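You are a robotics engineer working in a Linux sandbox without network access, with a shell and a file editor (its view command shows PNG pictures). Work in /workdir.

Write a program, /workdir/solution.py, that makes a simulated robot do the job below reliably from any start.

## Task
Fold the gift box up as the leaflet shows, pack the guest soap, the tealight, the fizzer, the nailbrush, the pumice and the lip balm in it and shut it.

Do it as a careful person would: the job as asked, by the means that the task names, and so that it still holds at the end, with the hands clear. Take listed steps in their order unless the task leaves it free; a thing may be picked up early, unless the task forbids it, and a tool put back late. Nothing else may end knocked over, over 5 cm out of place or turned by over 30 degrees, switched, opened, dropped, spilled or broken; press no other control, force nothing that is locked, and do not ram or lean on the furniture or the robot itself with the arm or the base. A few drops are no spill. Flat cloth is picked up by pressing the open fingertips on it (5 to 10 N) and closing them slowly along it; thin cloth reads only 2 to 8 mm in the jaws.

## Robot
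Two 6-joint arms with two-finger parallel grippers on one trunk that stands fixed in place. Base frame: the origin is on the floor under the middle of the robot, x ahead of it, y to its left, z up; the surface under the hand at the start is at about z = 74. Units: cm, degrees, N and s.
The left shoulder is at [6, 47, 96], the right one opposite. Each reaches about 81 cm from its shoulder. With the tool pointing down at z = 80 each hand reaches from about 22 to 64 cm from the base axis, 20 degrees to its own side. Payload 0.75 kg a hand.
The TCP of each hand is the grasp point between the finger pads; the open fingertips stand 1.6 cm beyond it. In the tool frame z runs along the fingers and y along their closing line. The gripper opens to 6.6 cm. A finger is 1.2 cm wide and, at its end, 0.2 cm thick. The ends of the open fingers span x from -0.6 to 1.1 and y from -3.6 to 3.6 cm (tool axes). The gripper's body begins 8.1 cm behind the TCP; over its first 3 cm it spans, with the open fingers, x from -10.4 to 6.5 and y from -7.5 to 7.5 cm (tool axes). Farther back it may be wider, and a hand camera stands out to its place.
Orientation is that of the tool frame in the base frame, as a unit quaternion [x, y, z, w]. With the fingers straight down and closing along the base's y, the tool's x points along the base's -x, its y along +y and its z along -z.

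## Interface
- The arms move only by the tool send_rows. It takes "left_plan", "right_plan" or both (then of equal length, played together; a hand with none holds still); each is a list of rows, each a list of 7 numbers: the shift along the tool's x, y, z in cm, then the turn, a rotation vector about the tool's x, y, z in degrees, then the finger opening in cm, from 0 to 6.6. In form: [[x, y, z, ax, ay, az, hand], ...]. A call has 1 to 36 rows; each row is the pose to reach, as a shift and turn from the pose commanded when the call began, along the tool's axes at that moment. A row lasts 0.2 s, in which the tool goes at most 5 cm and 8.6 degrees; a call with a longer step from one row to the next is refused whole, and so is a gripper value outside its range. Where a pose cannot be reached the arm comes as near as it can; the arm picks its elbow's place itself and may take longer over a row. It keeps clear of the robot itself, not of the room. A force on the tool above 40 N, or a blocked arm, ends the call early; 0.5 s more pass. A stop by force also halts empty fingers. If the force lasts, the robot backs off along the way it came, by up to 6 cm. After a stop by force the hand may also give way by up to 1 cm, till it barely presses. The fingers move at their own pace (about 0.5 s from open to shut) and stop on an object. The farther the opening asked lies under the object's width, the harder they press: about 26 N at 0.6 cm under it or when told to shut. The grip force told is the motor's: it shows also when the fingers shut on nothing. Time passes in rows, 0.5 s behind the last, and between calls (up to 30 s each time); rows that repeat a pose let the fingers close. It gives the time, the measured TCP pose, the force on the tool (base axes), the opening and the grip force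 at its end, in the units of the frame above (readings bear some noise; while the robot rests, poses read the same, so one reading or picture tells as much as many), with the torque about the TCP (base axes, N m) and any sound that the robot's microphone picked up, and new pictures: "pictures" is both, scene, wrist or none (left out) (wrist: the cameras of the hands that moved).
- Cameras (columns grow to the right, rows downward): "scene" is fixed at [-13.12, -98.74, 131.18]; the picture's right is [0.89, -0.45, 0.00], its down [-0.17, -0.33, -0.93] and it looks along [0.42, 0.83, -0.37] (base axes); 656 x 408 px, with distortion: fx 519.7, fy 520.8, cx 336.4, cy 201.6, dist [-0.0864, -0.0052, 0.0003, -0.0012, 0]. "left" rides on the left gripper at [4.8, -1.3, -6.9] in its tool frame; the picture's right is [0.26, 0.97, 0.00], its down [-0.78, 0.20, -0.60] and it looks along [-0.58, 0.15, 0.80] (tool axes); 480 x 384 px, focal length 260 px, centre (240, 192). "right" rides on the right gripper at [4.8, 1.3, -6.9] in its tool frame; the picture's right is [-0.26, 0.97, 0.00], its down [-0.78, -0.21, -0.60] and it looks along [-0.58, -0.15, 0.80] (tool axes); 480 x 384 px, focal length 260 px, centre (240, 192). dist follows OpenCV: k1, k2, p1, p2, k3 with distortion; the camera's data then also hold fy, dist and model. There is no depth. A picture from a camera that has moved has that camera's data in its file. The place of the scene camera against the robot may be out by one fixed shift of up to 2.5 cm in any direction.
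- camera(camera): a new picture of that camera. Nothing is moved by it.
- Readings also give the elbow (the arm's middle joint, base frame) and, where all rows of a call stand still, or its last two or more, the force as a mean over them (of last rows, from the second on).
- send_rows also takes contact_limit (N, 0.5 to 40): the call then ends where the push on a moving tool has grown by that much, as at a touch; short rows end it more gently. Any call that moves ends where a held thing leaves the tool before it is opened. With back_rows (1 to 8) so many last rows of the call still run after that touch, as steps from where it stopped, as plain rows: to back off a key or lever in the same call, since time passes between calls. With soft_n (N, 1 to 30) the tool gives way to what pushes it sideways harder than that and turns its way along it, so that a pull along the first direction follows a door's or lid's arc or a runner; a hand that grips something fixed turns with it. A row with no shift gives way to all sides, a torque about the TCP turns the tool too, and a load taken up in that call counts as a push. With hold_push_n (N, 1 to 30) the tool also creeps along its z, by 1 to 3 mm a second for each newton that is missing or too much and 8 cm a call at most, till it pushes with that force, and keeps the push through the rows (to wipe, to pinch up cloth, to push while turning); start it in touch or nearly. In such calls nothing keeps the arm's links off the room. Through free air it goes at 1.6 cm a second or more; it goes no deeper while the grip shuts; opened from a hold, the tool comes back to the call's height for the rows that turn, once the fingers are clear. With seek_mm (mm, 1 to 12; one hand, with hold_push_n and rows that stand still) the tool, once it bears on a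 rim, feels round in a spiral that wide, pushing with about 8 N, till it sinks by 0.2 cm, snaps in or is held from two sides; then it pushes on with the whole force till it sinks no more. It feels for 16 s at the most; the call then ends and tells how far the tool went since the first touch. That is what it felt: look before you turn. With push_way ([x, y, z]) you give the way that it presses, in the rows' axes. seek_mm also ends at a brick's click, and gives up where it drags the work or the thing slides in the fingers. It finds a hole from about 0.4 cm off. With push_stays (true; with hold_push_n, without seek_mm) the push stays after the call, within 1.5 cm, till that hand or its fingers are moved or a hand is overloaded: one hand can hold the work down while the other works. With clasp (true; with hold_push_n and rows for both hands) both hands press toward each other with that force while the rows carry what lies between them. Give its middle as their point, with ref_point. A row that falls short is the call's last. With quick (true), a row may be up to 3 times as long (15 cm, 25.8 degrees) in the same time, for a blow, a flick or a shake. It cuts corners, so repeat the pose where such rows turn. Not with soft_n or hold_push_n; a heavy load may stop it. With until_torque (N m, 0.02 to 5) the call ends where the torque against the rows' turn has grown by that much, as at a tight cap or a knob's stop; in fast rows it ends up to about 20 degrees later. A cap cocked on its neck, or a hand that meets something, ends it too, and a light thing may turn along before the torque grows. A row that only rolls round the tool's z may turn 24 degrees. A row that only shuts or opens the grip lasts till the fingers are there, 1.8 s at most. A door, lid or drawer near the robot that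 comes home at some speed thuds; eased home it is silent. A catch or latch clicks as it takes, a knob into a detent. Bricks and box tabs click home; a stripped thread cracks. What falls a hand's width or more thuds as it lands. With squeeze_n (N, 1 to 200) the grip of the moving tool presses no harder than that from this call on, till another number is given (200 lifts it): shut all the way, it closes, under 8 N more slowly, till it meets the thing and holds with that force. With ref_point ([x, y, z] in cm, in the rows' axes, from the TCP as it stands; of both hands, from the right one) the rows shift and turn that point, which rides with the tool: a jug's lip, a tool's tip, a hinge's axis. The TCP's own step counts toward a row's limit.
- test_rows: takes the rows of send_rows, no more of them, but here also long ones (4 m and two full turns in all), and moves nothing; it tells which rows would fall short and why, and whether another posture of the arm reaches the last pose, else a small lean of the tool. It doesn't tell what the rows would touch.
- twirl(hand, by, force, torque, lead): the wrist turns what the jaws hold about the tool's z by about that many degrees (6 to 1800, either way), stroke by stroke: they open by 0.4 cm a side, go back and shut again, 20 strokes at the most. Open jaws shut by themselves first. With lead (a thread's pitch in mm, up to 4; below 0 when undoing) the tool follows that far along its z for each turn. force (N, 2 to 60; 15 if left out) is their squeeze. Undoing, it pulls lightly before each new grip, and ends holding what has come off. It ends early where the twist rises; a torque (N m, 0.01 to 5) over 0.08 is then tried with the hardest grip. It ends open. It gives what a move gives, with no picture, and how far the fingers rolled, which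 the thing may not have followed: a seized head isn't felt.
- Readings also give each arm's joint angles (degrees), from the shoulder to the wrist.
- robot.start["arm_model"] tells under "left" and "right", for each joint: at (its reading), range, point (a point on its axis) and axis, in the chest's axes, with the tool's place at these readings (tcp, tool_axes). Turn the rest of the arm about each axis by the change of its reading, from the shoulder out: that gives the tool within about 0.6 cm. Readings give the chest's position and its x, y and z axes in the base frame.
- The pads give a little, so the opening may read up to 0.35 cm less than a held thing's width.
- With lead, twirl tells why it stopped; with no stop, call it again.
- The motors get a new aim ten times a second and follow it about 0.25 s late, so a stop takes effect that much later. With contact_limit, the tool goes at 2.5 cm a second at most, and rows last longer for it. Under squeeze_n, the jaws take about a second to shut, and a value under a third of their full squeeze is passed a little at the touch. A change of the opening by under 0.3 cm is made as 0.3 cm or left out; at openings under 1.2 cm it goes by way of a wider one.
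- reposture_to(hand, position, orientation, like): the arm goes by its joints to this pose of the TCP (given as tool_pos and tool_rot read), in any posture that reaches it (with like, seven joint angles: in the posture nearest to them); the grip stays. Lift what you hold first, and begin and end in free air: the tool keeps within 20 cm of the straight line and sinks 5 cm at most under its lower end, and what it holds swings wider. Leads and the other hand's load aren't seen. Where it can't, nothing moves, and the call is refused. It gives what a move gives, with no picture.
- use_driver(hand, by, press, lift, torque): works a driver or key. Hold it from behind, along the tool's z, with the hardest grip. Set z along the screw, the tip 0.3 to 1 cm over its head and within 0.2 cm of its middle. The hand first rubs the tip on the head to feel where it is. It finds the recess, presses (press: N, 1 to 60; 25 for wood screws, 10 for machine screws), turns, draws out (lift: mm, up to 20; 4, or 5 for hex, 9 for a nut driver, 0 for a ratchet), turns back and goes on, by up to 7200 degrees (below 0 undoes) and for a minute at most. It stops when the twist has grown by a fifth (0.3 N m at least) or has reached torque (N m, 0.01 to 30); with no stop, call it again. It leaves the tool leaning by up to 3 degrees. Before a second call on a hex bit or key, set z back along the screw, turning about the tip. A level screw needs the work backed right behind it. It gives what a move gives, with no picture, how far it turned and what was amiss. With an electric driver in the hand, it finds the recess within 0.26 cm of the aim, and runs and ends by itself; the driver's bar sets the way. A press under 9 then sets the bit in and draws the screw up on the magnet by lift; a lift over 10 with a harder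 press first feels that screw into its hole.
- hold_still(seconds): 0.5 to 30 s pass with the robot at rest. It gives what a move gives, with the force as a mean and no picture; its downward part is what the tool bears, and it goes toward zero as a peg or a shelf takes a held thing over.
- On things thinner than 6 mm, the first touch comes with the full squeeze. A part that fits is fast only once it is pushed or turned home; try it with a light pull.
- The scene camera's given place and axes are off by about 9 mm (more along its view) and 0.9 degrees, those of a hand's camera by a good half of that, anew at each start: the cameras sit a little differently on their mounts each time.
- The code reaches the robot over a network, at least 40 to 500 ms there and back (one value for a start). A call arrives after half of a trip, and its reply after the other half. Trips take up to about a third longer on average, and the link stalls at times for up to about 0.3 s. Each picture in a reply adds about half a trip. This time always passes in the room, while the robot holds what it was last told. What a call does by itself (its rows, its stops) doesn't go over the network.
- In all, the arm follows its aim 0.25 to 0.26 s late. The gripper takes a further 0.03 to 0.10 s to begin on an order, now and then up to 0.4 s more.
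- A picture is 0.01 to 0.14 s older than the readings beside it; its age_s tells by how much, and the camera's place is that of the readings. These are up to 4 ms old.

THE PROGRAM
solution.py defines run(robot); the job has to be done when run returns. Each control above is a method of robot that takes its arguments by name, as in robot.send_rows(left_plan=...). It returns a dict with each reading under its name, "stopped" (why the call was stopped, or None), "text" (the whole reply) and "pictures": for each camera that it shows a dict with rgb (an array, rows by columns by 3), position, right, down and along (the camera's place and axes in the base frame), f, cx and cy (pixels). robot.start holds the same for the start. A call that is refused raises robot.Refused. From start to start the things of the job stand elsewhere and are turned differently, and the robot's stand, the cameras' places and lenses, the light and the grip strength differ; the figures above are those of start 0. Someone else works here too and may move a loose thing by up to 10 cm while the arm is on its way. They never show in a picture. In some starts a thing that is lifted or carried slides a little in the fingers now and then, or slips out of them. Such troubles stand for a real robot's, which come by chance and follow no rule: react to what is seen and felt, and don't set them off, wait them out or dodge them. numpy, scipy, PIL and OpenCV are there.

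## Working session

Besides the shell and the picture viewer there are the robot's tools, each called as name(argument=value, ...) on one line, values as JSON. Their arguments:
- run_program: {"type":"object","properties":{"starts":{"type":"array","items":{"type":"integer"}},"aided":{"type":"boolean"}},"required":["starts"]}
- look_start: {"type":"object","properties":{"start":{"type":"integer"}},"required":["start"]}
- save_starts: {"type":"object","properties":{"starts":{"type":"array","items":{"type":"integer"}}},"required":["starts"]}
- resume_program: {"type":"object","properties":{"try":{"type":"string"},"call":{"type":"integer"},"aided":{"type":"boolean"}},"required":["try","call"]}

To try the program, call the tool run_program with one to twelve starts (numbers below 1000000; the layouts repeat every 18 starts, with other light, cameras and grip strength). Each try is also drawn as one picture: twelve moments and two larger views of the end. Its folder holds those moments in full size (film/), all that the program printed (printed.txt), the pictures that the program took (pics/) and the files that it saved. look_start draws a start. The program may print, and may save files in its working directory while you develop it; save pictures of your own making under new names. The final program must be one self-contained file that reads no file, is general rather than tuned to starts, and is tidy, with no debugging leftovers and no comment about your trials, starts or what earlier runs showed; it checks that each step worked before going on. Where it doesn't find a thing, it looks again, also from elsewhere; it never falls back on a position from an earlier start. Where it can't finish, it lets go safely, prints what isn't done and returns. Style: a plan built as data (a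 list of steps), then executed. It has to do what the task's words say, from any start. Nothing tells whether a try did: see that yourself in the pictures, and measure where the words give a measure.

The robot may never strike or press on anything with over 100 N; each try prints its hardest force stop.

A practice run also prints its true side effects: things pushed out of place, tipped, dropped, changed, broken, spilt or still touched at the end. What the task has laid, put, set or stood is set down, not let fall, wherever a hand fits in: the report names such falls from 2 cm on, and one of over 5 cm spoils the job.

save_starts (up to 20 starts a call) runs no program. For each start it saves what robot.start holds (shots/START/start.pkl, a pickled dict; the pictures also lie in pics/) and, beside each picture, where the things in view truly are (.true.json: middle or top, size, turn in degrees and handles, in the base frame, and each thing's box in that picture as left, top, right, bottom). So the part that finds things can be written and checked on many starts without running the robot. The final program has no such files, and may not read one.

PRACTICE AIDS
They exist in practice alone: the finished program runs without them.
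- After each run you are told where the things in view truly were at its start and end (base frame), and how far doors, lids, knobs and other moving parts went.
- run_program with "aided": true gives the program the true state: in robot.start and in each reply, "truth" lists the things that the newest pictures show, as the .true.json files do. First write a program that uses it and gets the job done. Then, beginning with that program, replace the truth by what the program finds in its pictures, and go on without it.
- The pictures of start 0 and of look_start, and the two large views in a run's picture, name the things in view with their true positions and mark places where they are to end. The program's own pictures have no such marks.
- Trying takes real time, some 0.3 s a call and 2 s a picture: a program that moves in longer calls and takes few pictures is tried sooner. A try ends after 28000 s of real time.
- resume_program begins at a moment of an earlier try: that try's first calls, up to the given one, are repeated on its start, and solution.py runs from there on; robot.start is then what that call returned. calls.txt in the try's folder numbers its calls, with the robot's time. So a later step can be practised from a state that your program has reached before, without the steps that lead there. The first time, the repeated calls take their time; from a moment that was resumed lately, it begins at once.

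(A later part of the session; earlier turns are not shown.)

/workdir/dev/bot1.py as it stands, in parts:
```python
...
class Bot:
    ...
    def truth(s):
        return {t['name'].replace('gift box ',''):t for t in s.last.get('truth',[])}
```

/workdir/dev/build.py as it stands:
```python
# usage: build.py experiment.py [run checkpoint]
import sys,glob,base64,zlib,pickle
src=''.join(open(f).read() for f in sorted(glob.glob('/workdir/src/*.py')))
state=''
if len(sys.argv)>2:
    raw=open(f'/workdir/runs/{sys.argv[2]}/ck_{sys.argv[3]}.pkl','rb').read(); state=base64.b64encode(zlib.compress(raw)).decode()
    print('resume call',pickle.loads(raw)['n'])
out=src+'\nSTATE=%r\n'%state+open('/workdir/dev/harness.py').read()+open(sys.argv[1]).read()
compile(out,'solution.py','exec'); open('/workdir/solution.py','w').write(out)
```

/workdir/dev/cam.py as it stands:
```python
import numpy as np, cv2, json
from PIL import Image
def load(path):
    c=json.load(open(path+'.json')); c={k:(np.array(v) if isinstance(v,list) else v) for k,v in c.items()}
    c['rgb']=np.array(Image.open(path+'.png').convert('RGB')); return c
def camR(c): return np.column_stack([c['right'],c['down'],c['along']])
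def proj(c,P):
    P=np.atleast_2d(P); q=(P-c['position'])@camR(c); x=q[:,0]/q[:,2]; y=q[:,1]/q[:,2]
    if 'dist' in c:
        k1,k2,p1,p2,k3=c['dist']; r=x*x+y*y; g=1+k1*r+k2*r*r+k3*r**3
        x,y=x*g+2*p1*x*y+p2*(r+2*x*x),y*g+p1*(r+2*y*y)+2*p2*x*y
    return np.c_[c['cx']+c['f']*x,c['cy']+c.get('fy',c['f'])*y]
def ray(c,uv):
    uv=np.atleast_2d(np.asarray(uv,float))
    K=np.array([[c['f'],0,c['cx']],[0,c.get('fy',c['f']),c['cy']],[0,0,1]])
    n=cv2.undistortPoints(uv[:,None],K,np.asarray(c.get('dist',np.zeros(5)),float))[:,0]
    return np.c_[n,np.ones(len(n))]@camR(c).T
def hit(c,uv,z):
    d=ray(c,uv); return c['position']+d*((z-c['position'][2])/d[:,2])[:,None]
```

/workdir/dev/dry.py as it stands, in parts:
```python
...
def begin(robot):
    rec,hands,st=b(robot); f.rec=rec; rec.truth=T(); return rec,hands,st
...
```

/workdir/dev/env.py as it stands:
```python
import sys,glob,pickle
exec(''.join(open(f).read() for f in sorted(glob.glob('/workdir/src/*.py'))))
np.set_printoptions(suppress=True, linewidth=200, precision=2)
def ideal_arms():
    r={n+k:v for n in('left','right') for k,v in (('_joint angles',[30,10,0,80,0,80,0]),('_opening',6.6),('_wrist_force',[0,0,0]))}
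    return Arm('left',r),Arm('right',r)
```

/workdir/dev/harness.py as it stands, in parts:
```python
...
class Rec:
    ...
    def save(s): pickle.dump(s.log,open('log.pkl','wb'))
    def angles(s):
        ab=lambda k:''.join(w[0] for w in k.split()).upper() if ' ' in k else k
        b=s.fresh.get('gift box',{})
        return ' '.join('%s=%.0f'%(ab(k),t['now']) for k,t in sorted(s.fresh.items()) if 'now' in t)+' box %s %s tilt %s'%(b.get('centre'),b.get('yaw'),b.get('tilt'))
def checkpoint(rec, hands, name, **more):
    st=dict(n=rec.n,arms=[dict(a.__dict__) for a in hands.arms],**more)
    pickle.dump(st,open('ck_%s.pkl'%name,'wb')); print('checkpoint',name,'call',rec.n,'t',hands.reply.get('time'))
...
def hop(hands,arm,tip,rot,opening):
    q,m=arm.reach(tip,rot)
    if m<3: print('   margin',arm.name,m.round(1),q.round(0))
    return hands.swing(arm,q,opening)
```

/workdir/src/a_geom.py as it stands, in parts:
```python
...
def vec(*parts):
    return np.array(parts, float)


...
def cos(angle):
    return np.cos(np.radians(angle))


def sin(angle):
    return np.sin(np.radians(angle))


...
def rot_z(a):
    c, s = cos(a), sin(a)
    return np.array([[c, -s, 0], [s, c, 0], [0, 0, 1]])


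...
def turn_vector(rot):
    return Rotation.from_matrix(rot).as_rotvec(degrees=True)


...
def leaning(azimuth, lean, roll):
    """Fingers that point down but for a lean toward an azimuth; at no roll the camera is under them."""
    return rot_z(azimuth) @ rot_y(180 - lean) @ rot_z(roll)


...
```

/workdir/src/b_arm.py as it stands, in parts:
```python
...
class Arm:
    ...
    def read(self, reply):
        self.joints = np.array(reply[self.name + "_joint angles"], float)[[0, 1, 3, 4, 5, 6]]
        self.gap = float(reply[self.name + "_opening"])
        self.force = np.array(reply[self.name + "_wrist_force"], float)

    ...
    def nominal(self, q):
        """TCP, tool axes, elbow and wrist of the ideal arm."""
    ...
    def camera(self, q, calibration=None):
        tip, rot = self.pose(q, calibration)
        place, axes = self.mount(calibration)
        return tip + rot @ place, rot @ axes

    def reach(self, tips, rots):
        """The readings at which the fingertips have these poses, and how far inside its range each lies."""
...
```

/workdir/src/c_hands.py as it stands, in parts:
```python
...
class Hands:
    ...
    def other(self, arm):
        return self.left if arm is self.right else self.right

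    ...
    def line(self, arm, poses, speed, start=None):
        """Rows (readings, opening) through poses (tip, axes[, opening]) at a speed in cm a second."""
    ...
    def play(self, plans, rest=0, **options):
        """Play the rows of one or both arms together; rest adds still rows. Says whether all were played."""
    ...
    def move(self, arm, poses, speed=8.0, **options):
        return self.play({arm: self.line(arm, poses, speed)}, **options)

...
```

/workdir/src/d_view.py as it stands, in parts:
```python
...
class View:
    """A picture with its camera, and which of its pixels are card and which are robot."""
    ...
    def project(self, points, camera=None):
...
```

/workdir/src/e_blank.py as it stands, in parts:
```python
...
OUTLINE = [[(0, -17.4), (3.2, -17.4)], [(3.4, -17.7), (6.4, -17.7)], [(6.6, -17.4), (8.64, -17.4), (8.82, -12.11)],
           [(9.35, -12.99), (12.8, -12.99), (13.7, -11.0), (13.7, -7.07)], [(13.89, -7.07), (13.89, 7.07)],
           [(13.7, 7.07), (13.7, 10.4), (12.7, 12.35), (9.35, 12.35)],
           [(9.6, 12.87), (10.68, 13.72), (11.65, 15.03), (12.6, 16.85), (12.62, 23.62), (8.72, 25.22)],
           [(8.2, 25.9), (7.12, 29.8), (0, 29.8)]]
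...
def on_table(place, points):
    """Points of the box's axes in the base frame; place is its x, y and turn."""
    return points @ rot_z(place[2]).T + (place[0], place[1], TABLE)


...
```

resume_program(try="005_start2", call=9, aided=true)

```text
start 2: the program ran to its end; ended at 52 s after 9 calls; force stops 0; side effects: gift box right side is still touched; picture: runs/017_start2/film.png
truly, at the start (base frame, cm): gift box middle [44.0, -4.9, 74.1], turned 172.0 degrees; guest soap middle [44.0, 30.3, 74.9], turned -146.0 degrees; gift box inside top [44.0, -5.1, 74.3], turned 172.0 degrees; tealight middle [43.7, 20.1, 74.8], turned 145.0 degrees; fizzer middle [55.6, 30.8, 74.9], turned -121.0 degrees; nailbrush middle [61.4, -27.0, 74.9], turned 167.0 degrees; pumice middle [54.0, -47.4, 74.9], turned -47.0 degrees; lip balm middle [44.0, -40.2, 74.9], turned 29.0 degrees; gift box right front ear middle [34.0, 6.6, 74.1], turned to -0.0 degrees (shut 90.0, open 0.0); gift box inner wall middle [46.1, 10.0, 74.1], turned to 0.0 degrees (shut 90.0, open 0.0); gift box wall top middle [45.8, 7.4, 74.1], turned to -0.0 degrees (shut 90.0, open 0.0); gift box front wall middle [45.4, 4.8, 74.1], turned to -0.0 degrees (shut 90.0, open 0.0); gift box right back ear middle [31.3, -12.9, 74.1], turned to 0.0 degrees (shut 90.0, open 0.0); gift box right side middle [32.6, -3.3, 74.1], turned to 0.0 degrees (shut 90.0, open 0.0); gift box right lid wing middle [30.9, -22.6, 74.1], turned to 0.0 degrees (shut 90.0, open 0.0); gift box back wall middle [42.7, -14.6, 74.1], turned to -0.0 degrees (shut 90.0, open 0.0)
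truly, at the end (base frame, cm): gift box middle [44.1, -4.9, 74.1], turned 172.0 degrees; gift box inside top [44.1, -5.1, 74.3], turned 172.0 degrees; tealight middle [43.7, 20.1, 74.8], turned 145.0 degrees; fizzer middle [55.6, 30.8, 74.9], turned -121.0 degrees; nailbrush middle [61.4, -27.0, 74.9], turned 167.0 degrees; pumice middle [54.0, -47.4, 74.9], turned -47.0 degrees; lip balm middle [44.0, -40.2, 74.9], turned 29.0 degrees; gift box right side middle [32.7, -3.2, 74.1], turned to -0.0 degrees (shut 90.0, open 0.0); gift box right front ear middle [34.1, 6.4, 75.3], turned to 23.4 degrees (shut 90.0, open 0.0); gift box right back ear middle [31.3, -12.9, 74.2], turned to 0.0 degrees (shut 90.0, open 0.0); gift box wall top middle [45.9, 7.5, 74.2], turned to -0.0 degrees (shut 90.0, open 0.0); gift box front wall middle [45.5, 4.8, 74.2], turned to -0.0 degrees (shut 90.0, open 0.0); gift box inner wall middle [46.2, 10.1, 74.2], turned to -0.0 degrees (shut 90.0, open 0.0); gift box back wall middle [42.7, -14.6, 74.2], turned to 0.0 degrees (shut 90.0, open 0.0); gift box right lid wing middle [31.0, -22.5, 74.2], turned to 0.0 degrees (shut 90.0, open 0.0); gift box lid middle [41.4, -23.7, 74.2], turned to -0.0 degrees (shut 90.0, open 0.0)
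truly, parts that move: gift box right front ear turns from 90 (shut) to 0 (open) degrees: -0 at the start, -0 to 51 on the way, 23.4 at the end; gift box inner wall turns from 90 (shut) to 0 (open) degrees: 0 at the start, 0 to 0 on the way, -0 at the end; gift box wall top turns from 90 (shut) to 0 (open) degrees: -0 at the start, -0 to -0 on the way, -0 at the end; gift box front wall turns from 90 (shut) to 0 (open) degrees: -0 at the start, -0 to -0 on the way, -0 at the end; gift box right back ear turns from 90 (shut) to 0 (open) degrees: 0 at the start, 0 to 0 on the way, 0 at the end; gift box right side turns from 90 (shut) to 0 (open) degrees: 0 at the start, 0 to 0 on the way, -0 at the end; gift box right lid wing turns from 90 (shut) to 0 (open) degrees: 0 at the start, 0 to 0 on the way, 0 at the end; gift box back wall turns from 90 (shut) to 0 (open) degrees: -0 at the start, -0 to -0 on the way, 0 at the end
touch 12 l goal [33.88  5.44 75.17] err [1.07 1.07 0.05] [0.5 0.1 1.6] dq [-1.6 -0.3  0.3 -0.5  0.4  0.4] F [-4.6 13.3  3.1] gap 6.6
BW=0 FW=0 IW=-0 RBE=0 RFE=0 RLW=0 RS=-0 WT=-0 box [44.1, -4.9, 74.2] 172.0 tilt 0
checkpoint touch call 12 t 40.2
10 13 l goal [33.95  5.17 76.53] err [ 0.92  1.35 -0.54] [1.3 0.5 1. ] dq [-1.7  0.4  0.2 -0.8  0.7 -0. ] F [ 0.9  8.1 -6.5] gap 6.6
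BW=0 FW=-0 IW=-0 RBE=0 RFE=8 RLW=0 RS=-0 WT=-0 box [44.1, -4.9, 74.1] 172.0 tilt 0
20 14 l goal [33.85  4.96 77.4 ] err [ 0.99  1.35 -0.45] [1.1 0.3 1.2] dq [-1.7  0.3  0.4 -0.7  0.5  0. ] F [ 0.3  8.5 -5.2] gap 6.6
BW=0 FW=-0 IW=-0 RBE=0 RFE=18 RLW=0 RS=-0 WT=-0 box [44.1, -4.9, 74.1] 172.0 tilt 0
30 15 l goal [33.76  4.6  78.2 ] err [ 1.06  1.24 -0.14] [0.8 0.  1.1] dq [-1.7 -0.1  0.4 -0.7  0.4 -0.1] F [ 0.1 10.  -3.9] gap 6.6
BW=0 FW=-0 IW=-0 RBE=0 RFE=28 RLW=0 RS=-0 WT=-0 box [44.1, -4.9, 74.1] 172.0 tilt 0
40 16 l goal [33.69  4.12 78.91] err [1.02 1.08 0.12] [ 0.4 -0.3  1. ] dq [-1.5 -0.5  0.6 -0.6  0.1 -0.1] F [-0.6  8.1 -1.2] gap 6.6
BW=0 FW=-0 IW=-0 RBE=0 RFE=40 RLW=0 RS=-0 WT=-0 box [44.1, -4.9, 74.1] 172.0 tilt 0
50 17 l goal [33.63  3.53 79.5 ] err [0.98 0.88 0.39] [ 0.2 -0.4  1. ] dq [-1.3 -0.8  0.5 -0.6  0.2  0.1] F [-2.8 10.7  3.2] gap 6.6
BW=0 FW=-0 IW=-0 RBE=0 RFE=51 RLW=0 RS=-0 WT=-0 box [44.1, -4.9, 74.2] 172.0 tilt 0
free 18 l goal [35.07  7.87 77.89] err [-0.06 -0.09  0.02] [-0.   0.3 -0. ] dq [ 0.   0.1 -0.2  0.3  0.3 -0.1] F [ 6.3 -9.1 -4.9] gap 6.6
BW=0 FW=-0 IW=-0 RBE=0 RFE=23 RLW=0 RS=-0 WT=-0 box [44.1, -4.9, 74.1] 172.0 tilt 0
checkpoint free call 18 t 52.0
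```

```bash
cd /workdir; cat > exp/e9.py <<'EOF'
def run(robot):
    rec,hands,st=begin(robot)
    try:
        L,R=hands.arms; place=st['place']; yaw=place[2]; z0=st['z0']
        B=lambda x,y,z:on_table(place,vec(x,y,z))
        ey=B(0,1,0)-B(0,0,0)
        rl=rot_z(yaw)@leaning(90,35,-90)
        def A(a,r,x=11): return (B(x,-7.07-r*cos(a)-0.3*sin(a),z0+0.1+r*sin(a)-0.15*cos(a)),rl,0)
        def ang(): return rec.truth['right front ear']['now']
        hands.move(L,[A(30,10),A(8,8)],5)
        a0=23
        for a in (70,90,110,130,150):
            hands.move(L,[A(a0-17,8),A(a0-17,5.2)]+[A(b,5.2) for b in np.linspace(a0,a,5)],6,rest=1,pictures='scene'); h=ang()
            hands.move(L,[A(b,5.2) for b in np.linspace(a,a-50,4)],6,pictures='scene'); print('held',h,'free',ang(),rec.angles())
            a0=ang()
            if a==110: 
                rec.hold_still(seconds=30); rec.camera(camera='scene'); print('30 s later',ang())
                checkpoint(rec,hands,'ear',place=place,z0=z0)
    finally: rec.save()
EOF
python3 dev/build.py exp/e9.py 017_start2 free;  python3 dev/dry.py
```

```text
resume call 18
dry ok, 31 s
left min [ 36.  28.  92.  24.  31. -23.] max [ 51.  41. 113.  66.  37.  24.] step [ 3.  2.  4.  9.  2. 10.]
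```

resume_program(try="017_start2", call=18, aided=true)

```text
start 2: the program ran to its end; ended at 120 s after 13 calls; force stops 0; side effects: gift box right side is still touched; gift box right front ear is still touched; picture: runs/018_start2/film.png
truly, at the start (base frame, cm): gift box middle [44.0, -4.9, 74.1], turned 172.0 degrees; guest soap middle [44.0, 30.3, 74.9], turned -146.0 degrees; gift box inside top [44.0, -5.1, 74.3], turned 172.0 degrees; tealight middle [43.7, 20.1, 74.8], turned 145.0 degrees; fizzer middle [55.6, 30.8, 74.9], turned -121.0 degrees; nailbrush middle [61.4, -27.0, 74.9], turned 167.0 degrees; pumice middle [54.0, -47.4, 74.9], turned -47.0 degrees; lip balm middle [44.0, -40.2, 74.9], turned 29.0 degrees; gift box right front ear middle [34.0, 6.6, 74.1], turned to -0.0 degrees (shut 90.0, open 0.0); gift box inner wall middle [46.1, 10.0, 74.1], turned to 0.0 degrees (shut 90.0, open 0.0); gift box wall top middle [45.8, 7.4, 74.1], turned to -0.0 degrees (shut 90.0, open 0.0); gift box front wall middle [45.4, 4.8, 74.1], turned to -0.0 degrees (shut 90.0, open 0.0); gift box right back ear middle [31.3, -12.9, 74.1], turned to 0.0 degrees (shut 90.0, open 0.0); gift box right side middle [32.6, -3.3, 74.1], turned to 0.0 degrees (shut 90.0, open 0.0); gift box right lid wing middle [30.9, -22.6, 74.1], turned to 0.0 degrees (shut 90.0, open 0.0); gift box back wall middle [42.7, -14.6, 74.1], turned to -0.0 degrees (shut 90.0, open 0.0)
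truly, at the end (base frame, cm): gift box middle [44.1, -4.8, 74.1], turned 172.0 degrees; guest soap middle [44.0, 30.3, 74.9], turned -146.0 degrees; gift box inside top [44.1, -5.0, 74.3], turned 172.0 degrees; tealight middle [43.7, 20.1, 74.8], turned 145.0 degrees; fizzer middle [55.6, 30.8, 74.9], turned -121.0 degrees; nailbrush middle [61.4, -27.0, 74.9], turned 167.0 degrees; pumice middle [54.0, -47.4, 74.9], turned -47.0 degrees; lip balm middle [44.0, -40.2, 74.9], turned 29.0 degrees; gift box right front ear middle [33.6, 3.2, 77.0], turned to 102.7 degrees (shut 90.0, open 0.0); gift box right side middle [32.7, -3.2, 74.1], turned to -0.0 degrees (shut 90.0, open 0.0); gift box right back ear middle [31.4, -12.8, 74.2], turned to 0.1 degrees (shut 90.0, open 0.0); gift box front wall middle [45.5, 4.9, 74.2], turned to -0.0 degrees (shut 90.0, open 0.0); gift box back wall middle [42.7, -14.5, 74.1], turned to 0.0 degrees (shut 90.0, open 0.0); gift box wall top middle [45.9, 7.5, 74.2], turned to -0.0 degrees (shut 90.0, open 0.0); gift box inner wall middle [46.3, 10.1, 74.2], turned to -0.0 degrees (shut 90.0, open 0.0); gift box right lid wing middle [31.0, -22.5, 74.1], turned to 0.0 degrees (shut 90.0, open 0.0)
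truly, parts that move: gift box right front ear turns from 90 (shut) to 0 (open) degrees: -0 at the start, -0 to 151 on the way, 102.7 at the end; gift box inner wall turns from 90 (shut) to 0 (open) degrees: 0 at the start, 0 to 0 on the way, -0 at the end; gift box wall top turns from 90 (shut) to 0 (open) degrees: -0 at the start, -0 to -0 on the way, -0 at the end; gift box front wall turns from 90 (shut) to 0 (open) degrees: -0 at the start, -0 to -0 on the way, -0 at the end; gift box right back ear turns from 90 (shut) to 0 (open) degrees: 0 at the start, 0 to 0.1 on the way, 0.1 at the end; gift box right side turns from 90 (shut) to 0 (open) degrees: 0 at the start, 0 to 0 on the way, -0 at the end; gift box right lid wing turns from 90 (shut) to 0 (open) degrees: 0 at the start, 0 to 0 on the way, 0 at the end; gift box back wall turns from 90 (shut) to 0 (open) degrees: -0 at the start, -0 to -0 on the way, 0 at the end
held 71.5 free 35.4 BW=0 FW=-0 IW=-0 RBE=0 RFE=35 RLW=0 RS=-0 WT=-0 box [44.1, -4.9, 74.1] 172.0 tilt 0
held 89.9 free 48.5 BW=0 FW=-0 IW=-0 RBE=0 RFE=48 RLW=0 RS=-0 WT=-0 box [44.1, -4.9, 74.1] 172.0 tilt 0
held 111.5 free 64.0 BW=0 FW=-0 IW=-0 RBE=0 RFE=64 RLW=0 RS=-0 WT=-0 box [44.1, -4.9, 74.1] 172.0 tilt 0
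30 s later 63.1
checkpoint ear call 27 t 74.3
held 131.2 free 82.9 BW=0 FW=-0 IW=-0 RBE=0 RFE=83 RLW=0 RS=-0 WT=-0 box [44.1, -4.8, 74.1] 172.0 tilt 0
held 151.0 free 102.9 BW=0 FW=-0 IW=-0 RBE=0 RFE=103 RLW=0 RS=-0 WT=-0 box [44.1, -4.8, 74.1] 172.0 tilt 0
```

```bash
cd /workdir; cat > exp/e9.py <<'EOF'
def run(robot):
    rec,hands,st=begin(robot)
    try:
        L,R=hands.arms; place=st['place']; yaw=place[2]; z0=st['z0']
        B=lambda x,y,z:on_table(place,vec(x,y,z))
        rl=rot_z(yaw)@leaning(90,35,-90)
        def A(a,r,x=11,o=0.3): return (B(x,-7.07-r*cos(a)-o*sin(a),z0+0.1+r*sin(a)-0.5*o*cos(a)),rl,0)
        def ang(): return rec.truth['right front ear']['now']
        def fold(a0,a,wait=0):
            hands.move(L,[A(a0-17,8),A(a0-17,5.2)]+[A(b,5.2) for b in np.linspace(a0,a,5)],6,rest=1,pictures='scene'); h=ang()
            for _ in range(wait): rec.hold_still(seconds=30)
            hands.move(L,[A(b,5.2) for b in np.linspace(a,a-58,4)],6,pictures='scene'); print('held',h,'wait',wait,'free',ang())
        hands.move(L,[A(20,8),A(5,8)],5)
        fold(25,90); fold(45,90); fold(45,90); fold(45,90,1); fold(45,90,2)
        rec.hold_still(seconds=30); rec.camera(camera='scene'); print('30 s later',ang())
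        fold(45,140)
        for a in (60,35,15):
            a0=ang()
            hands.move(L,[A(a0-20,8),A(a0+20,8),A(a0+20,5.2,o=-0.3)]+[A(b,5.2,o=-0.3) for b in np.linspace(a0,a,5)],6,rest=1,pictures='scene'); h=ang()
            hands.move(L,[A(b,5.2,o=-0.3) for b in np.linspace(a,a0+10,4)],6,pictures='scene'); print('reverse held',h,'free',ang())
            hands.move(L,[A(a0+10,8)],6)
    finally: rec.save()
EOF
python3 dev/build.py exp/e9.py 017_start2 free;  python3 dev/dry.py
```

```text
resume call 18
dry ok, 56 s
left min [ 37.  28.  93.  27.  31. -24.] max [ 50.  39. 111.  66.  36.  22.] step [ 3.  2.  4. 12.  3. 14.]
```

resume_program(try="017_start2", call=18, aided=true)

```text
start 2: the program ran to its end; ended at 243 s after 27 calls; force stops 0; side effects: gift box right side is still touched; picture: runs/019_start2/film.png
truly, at the start (base frame, cm): gift box middle [44.0, -4.9, 74.1], turned 172.0 degrees; guest soap middle [44.0, 30.3, 74.9], turned -146.0 degrees; gift box inside top [44.0, -5.1, 74.3], turned 172.0 degrees; tealight middle [43.7, 20.1, 74.8], turned 145.0 degrees; fizzer middle [55.6, 30.8, 74.9], turned -121.0 degrees; nailbrush middle [61.4, -27.0, 74.9], turned 167.0 degrees; pumice middle [54.0, -47.4, 74.9], turned -47.0 degrees; lip balm middle [44.0, -40.2, 74.9], turned 29.0 degrees; gift box right front ear middle [34.0, 6.6, 74.1], turned to -0.0 degrees (shut 90.0, open 0.0); gift box inner wall middle [46.1, 10.0, 74.1], turned to 0.0 degrees (shut 90.0, open 0.0); gift box wall top middle [45.8, 7.4, 74.1], turned to -0.0 degrees (shut 90.0, open 0.0); gift box front wall middle [45.4, 4.8, 74.1], turned to -0.0 degrees (shut 90.0, open 0.0); gift box right back ear middle [31.3, -12.9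, 74.1], turned to 0.0 degrees (shut 90.0, open 0.0); gift box right side middle [32.6, -3.3, 74.1], turned to 0.0 degrees (shut 90.0, open 0.0); gift box right lid wing middle [30.9, -22.6, 74.1], turned to 0.0 degrees (shut 90.0, open 0.0); gift box back wall middle [42.7, -14.6, 74.1], turned to -0.0 degrees (shut 90.0, open 0.0)
truly, at the end (base frame, cm): gift box middle [44.2, -4.8, 74.1], turned 172.0 degrees; gift box inside top [44.1, -4.9, 74.3], turned 172.0 degrees; tealight middle [43.7, 20.1, 74.8], turned 145.0 degrees; fizzer middle [55.6, 30.8, 74.9], turned -121.0 degrees; nailbrush middle [61.4, -27.0, 74.9], turned 167.0 degrees; pumice middle [54.0, -47.4, 74.9], turned -47.0 degrees; lip balm middle [44.0, -40.2, 74.9], turned 29.0 degrees; gift box right side middle [32.7, -3.2, 74.1], turned to -0.0 degrees (shut 90.0, open 0.0); gift box right back ear middle [31.4, -12.8, 74.2], turned to 0.1 degrees (shut 90.0, open 0.0); gift box right front ear middle [34.1, 6.1, 76.0], turned to 38.7 degrees (shut 90.0, open 0.0); gift box back wall middle [42.8, -14.5, 74.1], turned to 0.0 degrees (shut 90.0, open 0.0); gift box front wall middle [45.5, 4.9, 74.2], turned to -0.0 degrees (shut 90.0, open 0.0); gift box wall top middle [45.9, 7.6, 74.2], turned to -0.0 degrees (shut 90.0, open 0.0); gift box inner wall middle [46.3, 10.2, 74.2], turned to -0.0 degrees (shut 90.0, open 0.0); gift box right lid wing middle [31.1, -22.4, 74.1], turned to 0.0 degrees (shut 90.0, open 0.0); gift box lid middle [41.5, -23.6, 74.2], turned to -0.0 degrees (shut 90.0, open 0.0)
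truly, parts that move: gift box right front ear turns from 90 (shut) to 0 (open) degrees: -0 at the start, -0 to 141.6 on the way, 38.7 at the end; gift box inner wall turns from 90 (shut) to 0 (open) degrees: 0 at the start, 0 to 0 on the way, -0 at the end; gift box wall top turns from 90 (shut) to 0 (open) degrees: -0 at the start, -0 to -0 on the way, -0 at the end; gift box front wall turns from 90 (shut) to 0 (open) degrees: -0 at the start, -0 to -0 on the way, -0 at the end; gift box right back ear turns from 90 (shut) to 0 (open) degrees: 0 at the start, 0 to 0.1 on the way, 0.1 at the end; gift box right side turns from 90 (shut) to 0 (open) degrees: 0 at the start, 0 to 0 on the way, -0 at the end; gift box right lid wing turns from 90 (shut) to 0 (open) degrees: 0 at the start, 0 to 0 on the way, 0 at the end; gift box back wall turns from 90 (shut) to 0 (open) degrees: -0 at the start, -0 to -0 on the way, 0 at the end
held 90.3 wait 0 free 45.9
held 90.8 wait 0 free 48.7
held 91.3 wait 0 free 50.4
held 91.1 wait 1 free 54.6
held 91.3 wait 2 free 55.2
30 s later 55.2
held 141.6 wait 0 free 85.9
reverse held 58.2 free 57.8
reverse held 36.5 free 57.3
reverse held 13.7 free 38.7
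```

```bash
cd /workdir; cat > exp/e9.py <<'EOF'
def run(robot):
    rec,hands,st=begin(robot)
    try:
        L,R=hands.arms; place=st['place']; yaw=place[2]; z0=st['z0']
        B=lambda x,y,z:on_table(place,vec(x,y,z))
        rl=rot_z(yaw)@leaning(90,35,-90)
        def A(a,r,x=11,o=0.3): return (B(x,-7.07-r*cos(a)-o*sin(a),z0+0.1+r*sin(a)-0.5*o*cos(a)),rl,0)
        def ang(): return rec.truth['right front ear']['now']
        def fold(a0,a,wait=0):
            hands.move(L,[A(b,5.2) for b in np.linspace(a0-17,a,8)],8,rest=1,pictures='scene'); h=ang()
            if wait: rec.hold_still(seconds=wait)
            hands.move(L,[A(b,5.2) for b in np.linspace(a,15,8)],8,pictures='scene'); print('held',h,'wait',wait,'free',ang())
        hands.move(L,[A(20,8),A(5,8)],5)
        fold(25,115); fold(32,140); fold(32,140,3); fold(32,140,10); fold(32,165); fold(32,165,30)
        rec.hold_still(seconds=30); rec.camera(camera='scene'); print('30 s later',ang())
        rec.hold_still(seconds=30); rec.camera(camera='scene'); print('30 s later',ang())
    finally: rec.save()
EOF
python3 dev/build.py exp/e9.py 017_start2 free;  python3 dev/dry.py
```

```text
resume call 18
dry ok, 40 s
left min [ 37.  31.  91.  27.  30. -24.] max [ 51.  43. 111.  66.  36.  22.] step [ 3.  2.  4. 12.  3. 14.]
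```

resume_program(try="017_start2", call=18, aided=true)

```text
start 2: the program ran to its end; ended at 207 s after 20 calls; force stops 0; side effects: gift box right side is still touched; picture: runs/020_start2/film.png
truly, at the start (base frame, cm): gift box middle [44.0, -4.9, 74.1], turned 172.0 degrees; guest soap middle [44.0, 30.3, 74.9], turned -146.0 degrees; gift box inside top [44.0, -5.1, 74.3], turned 172.0 degrees; tealight middle [43.7, 20.1, 74.8], turned 145.0 degrees; fizzer middle [55.6, 30.8, 74.9], turned -121.0 degrees; nailbrush middle [61.4, -27.0, 74.9], turned 167.0 degrees; pumice middle [54.0, -47.4, 74.9], turned -47.0 degrees; lip balm middle [44.0, -40.2, 74.9], turned 29.0 degrees; gift box right front ear middle [34.0, 6.6, 74.1], turned to -0.0 degrees (shut 90.0, open 0.0); gift box inner wall middle [46.1, 10.0, 74.1], turned to 0.0 degrees (shut 90.0, open 0.0); gift box wall top middle [45.8, 7.4, 74.1], turned to -0.0 degrees (shut 90.0, open 0.0); gift box front wall middle [45.4, 4.8, 74.1], turned to -0.0 degrees (shut 90.0, open 0.0); gift box right back ear middle [31.3, -12.9, 74.1], turned to 0.0 degrees (shut 90.0, open 0.0); gift box right side middle [32.6, -3.3, 74.1], turned to 0.0 degrees (shut 90.0, open 0.0); gift box right lid wing middle [30.9, -22.6, 74.1], turned to 0.0 degrees (shut 90.0, open 0.0); gift box back wall middle [42.7, -14.6, 74.1], turned to -0.0 degrees (shut 90.0, open 0.0)
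truly, at the end (base frame, cm): gift box middle [44.1, -4.8, 74.1], turned 172.0 degrees; gift box inside top [44.1, -4.9, 74.3], turned 172.0 degrees; tealight middle [43.7, 20.1, 74.8], turned 145.0 degrees; fizzer middle [55.6, 30.8, 74.9], turned -121.0 degrees; nailbrush middle [61.4, -27.0, 74.9], turned 167.0 degrees; pumice middle [54.0, -47.4, 74.9], turned -47.0 degrees; lip balm middle [44.0, -40.2, 74.9], turned 29.0 degrees; gift box right side middle [32.7, -3.2, 74.1], turned to -0.0 degrees (shut 90.0, open 0.0); gift box right back ear middle [31.4, -12.8, 74.2], turned to 0.1 degrees (shut 90.0, open 0.0); gift box right front ear middle [33.7, 3.3, 77.0], turned to 100.9 degrees (shut 90.0, open 0.0); gift box wall top middle [45.9, 7.6, 74.2], turned to -0.0 degrees (shut 90.0, open 0.0); gift box inner wall middle [46.3, 10.2, 74.2], turned to 0.0 degrees (shut 90.0, open 0.0); gift box front wall middle [45.5, 4.9, 74.2], turned to -0.0 degrees (shut 90.0, open 0.0); gift box back wall middle [42.8, -14.5, 74.1], turned to 0.0 degrees (shut 90.0, open 0.0); gift box right lid wing middle [31.1, -22.4, 74.1], turned to 0.0 degrees (shut 90.0, open 0.0); gift box lid middle [41.5, -23.6, 74.2], turned to -0.0 degrees (shut 90.0, open 0.0)
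truly, parts that move: gift box right front ear turns from 90 (shut) to 0 (open) degrees: -0 at the start, -0 to 167.4 on the way, 100.9 at the end; gift box inner wall turns from 90 (shut) to 0 (open) degrees: 0 at the start, 0 to 0 on the way, 0 at the end; gift box wall top turns from 90 (shut) to 0 (open) degrees: -0 at the start, -0 to -0 on the way, -0 at the end; gift box front wall turns from 90 (shut) to 0 (open) degrees: -0 at the start, -0 to -0 on the way, -0 at the end; gift box right back ear turns from 90 (shut) to 0 (open) degrees: 0 at the start, 0 to 0.1 on the way, 0.1 at the end; gift box right side turns from 90 (shut) to 0 (open) degrees: 0 at the start, 0 to 0 on the way, -0 at the end; gift box right lid wing turns from 90 (shut) to 0 (open) degrees: 0 at the start, 0 to 0 on the way, 0 at the end; gift box back wall turns from 90 (shut) to 0 (open) degrees: -0 at the start, -0 to -0 on the way, 0 at the end
held 116.1 wait 0 free 59.9
held 141.3 wait 0 free 74.5
held 141.3 wait 3 free 82.8
held 141.8 wait 10 free 85.0
held 166.2 wait 0 free 92.7
held 166.2 wait 30 free 100.9
30 s later 100.9
30 s later 100.9
```

```bash
cd /workdir; ls shots/0 shots/0/pics; python3 - <<'EOF'
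import json
t=json.load(open('/workdir/shots/0/pics/000_scene.true.json')) if __import__('os').path.exists('/workdir/shots/0/pics/000_scene.true.json') else None
print(type(t)); 
for x in (t if isinstance(t,list) else t.get('things',t)): print(str(x)[:170])
EOF
cat dev/rect.py
```

```text
shots/0:
pics
start.pkl

shots/0/pics:
000_left.json
000_left.png
000_left.true.json
000_right.json
000_right.png
000_right.true.json
000_scene.json
000_scene.png
000_scene.true.json
<class 'dict'>
{'name': 'gift box', 'centre': [42.5, 11.0, 74.1], 'size': [18.3, 14.8, 0.3], 'yaw': 179.0, 'tilt': 0, 'foot_top_z': [74.0, 74.3], 'box': [316, 209, 385, 242]}
{'name': 'guest soap', 'centre': [32.1, 39.8, 74.9], 'size': [5.2, 3.5, 1.8], 'yaw': -34.0, 'tilt': 0, 'foot_top_z': [74.0, 75.8], 'box': [255, 188, 275, 197]}
{'name': 'gift box inside', 'top': [42.5, 10.8, 74.3], 'size': [15.6, 11.1], 'yaw': 179.0}
{'name': 'tealight', 'centre': [49.9, 47.4, 74.8], 'size': [3.8, 3.8, 1.6], 'yaw': -75.0, 'tilt': 0, 'foot_top_z': [74.0, 75.6]}
{'name': 'fizzer', 'centre': [41.1, 34.4, 74.9], 'size': [4.0, 4.0, 1.8], 'yaw': 77.0, 'tilt': 0, 'foot_top_z': [74.0, 75.8]}
{'name': 'nailbrush', 'centre': [54.8, -31.2, 74.9], 'size': [5.4, 2.8, 1.9], 'yaw': 130.0, 'tilt': 0, 'foot_top_z': [74.0, 75.9], 'box': [474, 278, 502, 296]}
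{'name': 'pumice', 'centre': [64.9, -18.9, 74.9], 'size': [5.0, 3.2, 1.8], 'yaw': -116.0, 'tilt': 0, 'foot_top_z': [74.0, 75.8], 'box': [476, 244, 494, 260]}
{'name': 'lip balm', 'centre': [36.8, -27.8, 74.9], 'size': [4.0, 4.0, 1.8], 'yaw': 26.0, 'tilt': 0, 'foot_top_z': [74.0, 75.8], 'box': [395, 291, 416, 309]}
{'name': 'gift box right lid wing', 'centre': [31.8, -8.2, 74.1], 'handles': [[30.4, -9.2, 74.1]], 'moves': 'turns', 'axis': [0.01, 1.0, 0.0], 'pivot': [33.6, -7.9, 74.1]
{'name': 'gift box lid', 'centre': [42.3, -8.0, 74.1], 'moves': 'turns', 'axis': [-1.0, 0.01, 0.0], 'pivot': [42.4, -1.1, 74.1], 'now': 0.0, 'shut_open': [90.0, 0.0], 'bo
{'name': 'gift box right back ear', 'centre': [30.9, 1.5, 74.1], 'handles': [[31.3, -0.6, 74.1]], 'moves': 'turns', 'axis': [-1.0, 0.01, 0.0], 'pivot': [30.9, 4.1, 74.1],
{'name': 'gift box lid flap', 'centre': [42.1, -16.8, 74.1], 'handles': [[42.1, -18.0, 74.1]], 'moves': 'turns', 'axis': [-1.0, 0.01, 0.0], 'pivot': [42.2, -14.9, 74.1], 
{'name': 'gift box back wall', 'centre': [42.4, 1.2, 74.1], 'moves': 'turns', 'axis': [-1.0, 0.01, 0.0], 'pivot': [42.4, 3.6, 74.1], 'now': -0.0, 'shut_open': [90.0, 0.0]
{'name': 'gift box left lid wing', 'centre': [52.7, -8.5, 74.1], 'handles': [[54.0, -9.6, 74.1]], 'moves': 'turns', 'axis': [-0.01, -1.0, 0.0], 'pivot': [51.0, -8.1, 74.1
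{'name': 'gift box right side', 'centre': [31.0, 11.2, 74.1], 'moves': 'turns', 'axis': [0.01, 1.0, 0.0], 'pivot': [33.4, 11.1, 74.1], 'now': 0.0, 'shut_open': [90.0, 0.0
{'name': 'gift box inner wall', 'centre': [42.7, 26.1, 74.1], 'handles': [[42.8, 27.6, 74.1]], 'moves': 'turns', 'axis': [1.0, -0.01, 0.0], 'pivot': [42.7, 23.8, 74.1], '
import sys; sys.path.insert(0,'dev')
from cam import *; from kin import *
def rect(c,c0,yaw,S=30,x0=-16,x1=16,y0=-20,y1=32,z=74.28):
    xs=np.arange(x0,x1,1/S); ys=np.arange(y1,y0,-1/S); X,Y=np.meshgrid(xs,ys)
    P=np.c_[X.ravel(),Y.ravel(),0*X.ravel()]@Rz(yaw).T+[c0[0],c0[1],z]
    uv=proj(c,P).astype(np.float32).reshape(*X.shape,2)-0.5
    return cv2.remap(c['rgb'],uv[...,0],uv[...,1],cv2.INTER_CUBIC)
def grid(im,S,x0,y1,x1,y0):
    for x in range(x0,x1):
        if x%2==0: cv2.line(im,((x-x0)*S,0),((x-x0)*S,8),(255,0,0),1); cv2.putText(im,str(x),((x-x0)*S-5,20),0,0.35,(255,0,0))
    for y in range(y0,y1):
        if y%2==0: cv2.line(im,(0,(y1-y)*S),(8,(y1-y)*S),(255,0,0),1); cv2.putText(im,str(y),(10,(y1-y)*S+4),0,0.35,(255,0,0))
if __name__=='__main__':
    ims=[]
    for f in ['003_start0/pics/026_left','003_start0/pics/038_right','002_start0/pics/002_right']:
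        im=rect(load('runs/'+f),(42.5,11.0),179.2,S=20); grid(im,20,-16,32,16,-20); ims.append(im)
    Image.fromarray(np.hstack(ims)).save('v/a.png')
```

```bash
cd /workdir; cat > dev/layouts.py <<'EOF'
exec(open('/workdir/dev/env.py').read())
import json
from PIL import Image
S=3.0; ims=[]; ALL={}
for k in range(18):
    st=pickle.load(open(f'shots/{k}/start.pkl','rb'))
    T={}
    for c in ('scene','left','right'):
        j=json.load(open(f'shots/{k}/pics/000_{c}.true.json')); j=j['things'] if 'things' in j else j
        for t in j: T[t['name']]=t
    ALL[k]=T
    v=View(st['pictures']['scene'])
    X,Y=np.meshgrid(np.arange(85,10,-1/S),np.arange(60,-60,-1/S),indexing='ij')
    uv=v.project(np.dstack([X,Y,0*X+74])).astype(np.float32)-0.5
    im=cv2.remap(v.rgb,uv[...,0],uv[...,1],cv2.INTER_LINEAR).copy()
    P=lambda p:(int((60-p[1])*S),int((85-p[0])*S))
    for x in range(20,81,10): cv2.line(im,P((x,60)),P((x,-60)),(255,255,255),1)
    cv2.line(im,P((10,0)),P((85,0)),(255,255,255),1)
    b=T['gift box']; half=np.concatenate(OUTLINE); poly=np.concatenate([half,half[::-1]*(-1,1)])
    pts=on_table((b['centre'][0],b['centre'][1],b['yaw']),np.c_[poly,0*poly[:,0]])
    cv2.polylines(im,[np.array([P(p) for p in pts])],True,(255,0,0),1)
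    for n,t in T.items():
        if not n.startswith('gift') and 'centre' in t: cv2.circle(im,P(t['centre']),int(2.5*S),(255,0,255),2)
    cv2.putText(im,str(k),(5,20),0,0.7,(255,255,0),2); ims.append(im)
pickle.dump(ALL,open('dev/layouts.pkl','wb'))
ims+= [0*ims[0]]*2
Image.fromarray(np.vstack([np.hstack(ims[r*4:r*4+4]) for r in range(5)])).save('v/a.png')
EOF
python3 dev/layouts.py
```

```text
(no output)
```

View /workdir/v/a.png

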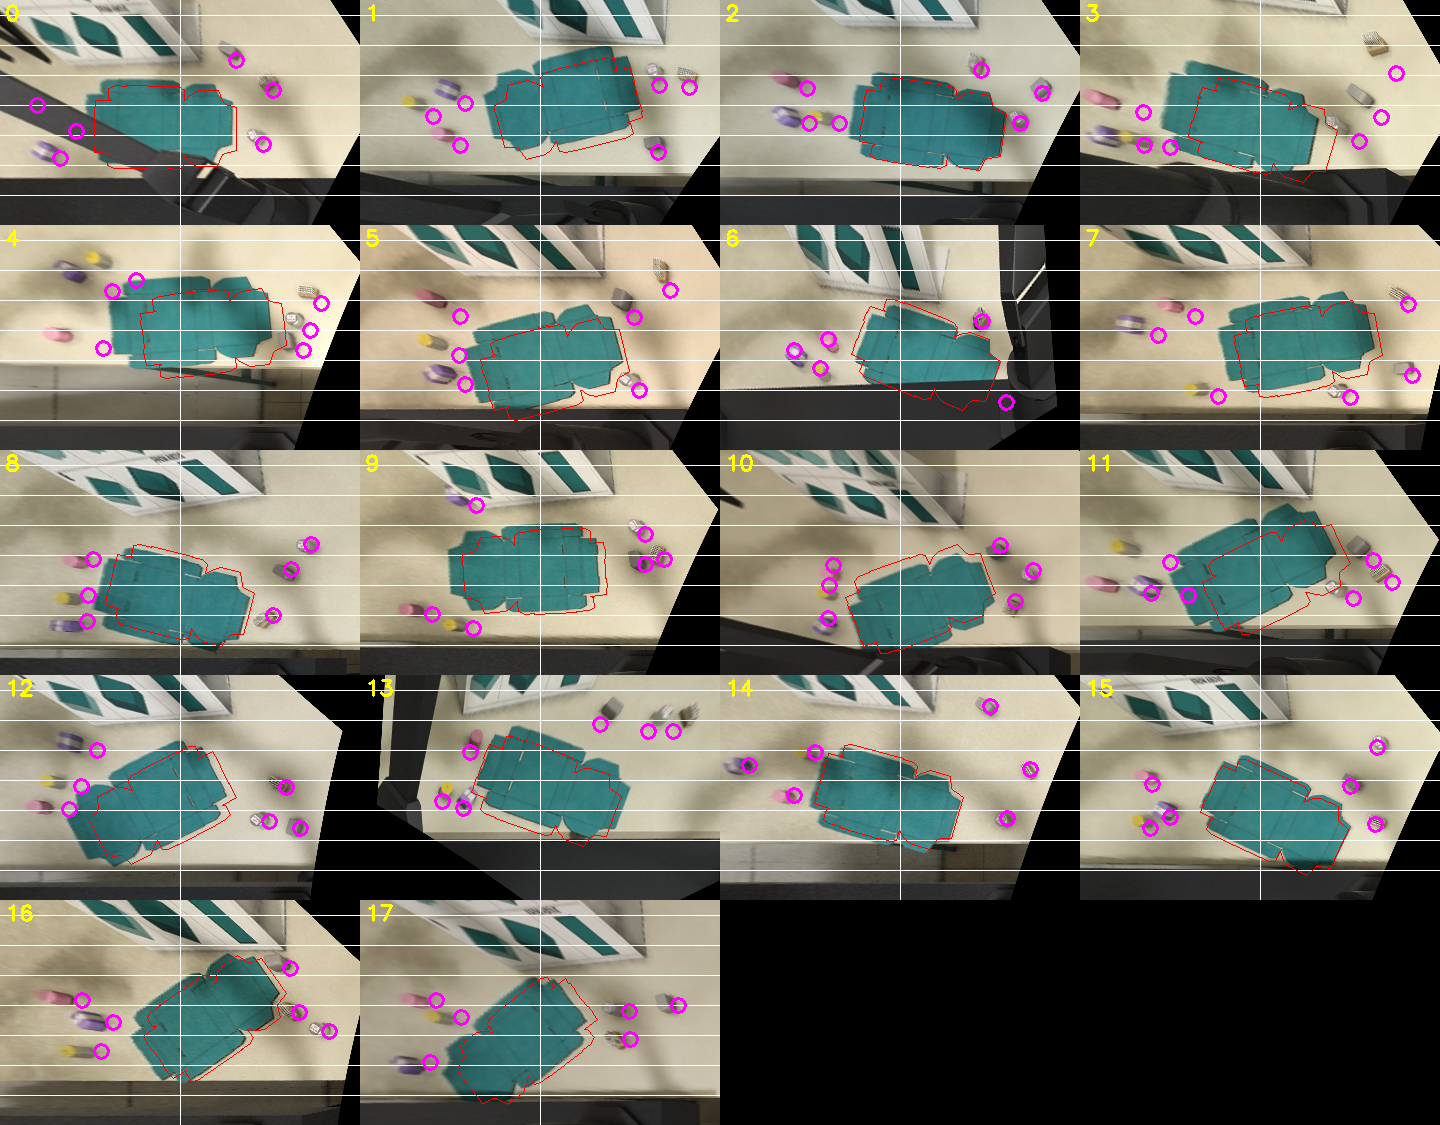

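```bash
cd /workdir; cat > exp/e10.py <<'EOF'
def run(robot):
    rec,hands,st=begin(robot)
    import re
    L,R=hands.arms; rng=np.random.default_rng(1); out=[]
    def rel(arm,qs):
        tcp,rot=arm.command; rows=[]
        for q in qs:
            p,r=arm.nominal(q)[:2]; rows.append([*map(float,rot.T@(p-tcp)),*map(float,turn_vector(rot.T@r)),float(arm.opening)])
        return rows
    def probe(arm,tips,rot,kind):
        q,m=arm.reach(tips,np.array([rot]*len(tips)))
        n=int(np.argmax(np.r_[m,-1]<2))
        if n<12: return False
        lead=[arm.aim+(q[0]-arm.aim)*t for t in (0.25,0.5,0.75)]
        r=robot.test_rows(**{arm.name+'_plan':rel(arm,lead+list(q[:n]))})
        out.append(dict(kind=kind,arm=arm.name,q=q[:n],other=hands.other(arm).joints.copy(),ogap=hands.other(arm).gap,text=r['text']))
        if len(out)%60==1: print(r['text'][:600])
        return True
    hands.play({L:hop(hands,L,vec(35,45,95),leaning(0,10,0),6.6),R:hop(hands,R,vec(38,-15,92),leaning(50,20,0),6.6)},2)
    n=0
    while n<120:
        y,z=rng.uniform(-30,10),rng.uniform(74,84); rot=leaning(rng.uniform(-40,130),rng.uniform(0,45),rng.uniform(-180,180))
        n+=probe(R,np.array([(x,y,z) for x in np.linspace(36,12,33)]),rot,'body')
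    for roll in (0,90):
        hands.play({L:hop(hands,L,vec(42,0,80),leaning(-70,30,roll),0),R:hop(hands,R,vec(40,-30,92),leaning(50,20,0),6.6)},2)
        n=0
        while n<70:
            x,z=rng.uniform(30,52),rng.uniform(76,86); rot=leaning(rng.uniform(10,120),rng.uniform(10,50),rng.uniform(-180,180))
            n+=probe(R,np.array([(x,y,z) for y in np.linspace(-20,6,33)]),rot,'hand')
    pickle.dump(out,open('probe.pkl','wb'))
EOF
python3 dev/build.py exp/e10.py 005_start2 survey
```

```text
resume call 9
```

resume_program(try="005_start2", call=9)

```text
start 2: the program ran to its end; ended at 143 s after 263 calls; force stops 0; side effects: none; picture: runs/021_start2/film.png
truly, at the start (base frame, cm): gift box middle [44.0, -4.9, 74.1], turned 172.0 degrees; guest soap middle [44.0, 30.3, 74.9], turned -146.0 degrees; gift box inside top [44.0, -5.1, 74.3], turned 172.0 degrees; tealight middle [43.7, 20.1, 74.8], turned 145.0 degrees; fizzer middle [55.6, 30.8, 74.9], turned -121.0 degrees; nailbrush middle [61.4, -27.0, 74.9], turned 167.0 degrees; pumice middle [54.0, -47.4, 74.9], turned -47.0 degrees; lip balm middle [44.0, -40.2, 74.9], turned 29.0 degrees; gift box right front ear middle [34.0, 6.6, 74.1], turned to -0.0 degrees (shut 90.0, open 0.0); gift box inner wall middle [46.1, 10.0, 74.1], turned to 0.0 degrees (shut 90.0, open 0.0); gift box wall top middle [45.8, 7.4, 74.1], turned to -0.0 degrees (shut 90.0, open 0.0); gift box front wall middle [45.4, 4.8, 74.1], turned to -0.0 degrees (shut 90.0, open 0.0); gift box right back ear middle [31.3, -12.9, 74.1], turned to 0.0 degrees (shut 90.0, open 0.0); gift box right side middle [32.6, -3.3, 74.1], turned to 0.0 degrees (shut 90.0, open 0.0); gift box right lid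 wing middle [30.9, -22.6, 74.1], turned to 0.0 degrees (shut 90.0, open 0.0); gift box back wall middle [42.7, -14.6, 74.1], turned to -0.0 degrees (shut 90.0, open 0.0)
truly, at the end (base frame, cm): gift box middle [44.0, -4.9, 74.1], turned 172.0 degrees; guest soap middle [44.0, 30.3, 74.9], turned -146.0 degrees; gift box inside top [44.0, -5.1, 74.3], turned 172.0 degrees; tealight middle [43.7, 20.1, 74.8], turned 145.0 degrees; fizzer middle [55.6, 30.8, 74.9], turned -121.0 degrees; nailbrush middle [61.4, -27.0, 74.9], turned 167.0 degrees; pumice middle [54.0, -47.4, 74.9], turned -47.0 degrees; lip balm middle [44.0, -40.2, 74.9], turned 29.0 degrees; gift box front wall middle [45.4, 4.8, 74.1], turned to -0.0 degrees (shut 90.0, open 0.0); gift box wall top middle [45.8, 7.4, 74.1], turned to -0.0 degrees (shut 90.0, open 0.0); gift box right side middle [32.6, -3.3, 74.1], turned to 0.0 degrees (shut 90.0, open 0.0); gift box right front ear middle [34.0, 6.6, 74.1], turned to -0.0 degrees (shut 90.0, open 0.0); gift box inner wall middle [46.1, 10.0, 74.1], turned to 0.0 degrees (shut 90.0, open 0.0); gift box back wall middle [42.7, -14.6, 74.1], turned to -0.0 degrees (shut 90.0, open 0.0); gift box left side middle [55.4, -6.5, 74.1], turned to 0.0 degrees (shut 90.0, open 0.0); gift box right back ear middle [31.3, -12.9, 74.1], turned to 0.0 degrees (shut 90.0, open 0.0)
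truly, parts that move: gift box right front ear turns from 90 (shut) to 0 (open) degrees: -0 at the start, -0 to -0 on the way, -0 at the end; gift box inner wall turns from 90 (shut) to 0 (open) degrees: 0 at the start, 0 to 0 on the way, 0 at the end; gift box wall top turns from 90 (shut) to 0 (open) degrees: -0 at the start, -0 to -0 on the way, -0 at the end; gift box front wall turns from 90 (shut) to 0 (open) degrees: -0 at the start, -0 to -0 on the way, -0 at the end; gift box right back ear turns from 90 (shut) to 0 (open) degrees: 0 at the start, 0 to 0 on the way, 0 at the end; gift box right side turns from 90 (shut) to 0 (open) degrees: 0 at the start, 0 to 0 on the way, 0 at the end; gift box right lid wing turns from 90 (shut) to 0 (open) degrees: 0 at the start, 0 to 0 on the way, 0 at the end; gift box back wall turns from 90 (shut) to 0 (open) degrees: -0 at the start, -0 to -0 on the way, -0 at the end
right hand would fall short: row 19, 20, 21, 22, 23, 24, 25, 26, 27, 28, 29, 30, 31, 32, 33, 34, 35, 36 (row 19: the arm would meet the robot's body; short by 0.7 cm and 0.0 degrees; no clear posture reaches the last pose from here)
right hand would fall short: row 22, 23, 24, 25, 26, 27, 28, 29, 30, 31, 32, 33, 34, 35, 36 (row 22: the arm would meet the robot's body; short by 0.4 cm and 0.0 degrees; no clear posture reaches the last pose from here)
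right hand would fall short: row 32, 33, 34, 35, 36 (row 32: the arm would meet the other arm; short by 0.3 cm and 0.0 degrees; no clear posture reaches the last pose from here)
every row is in reach
every row is in reach
```

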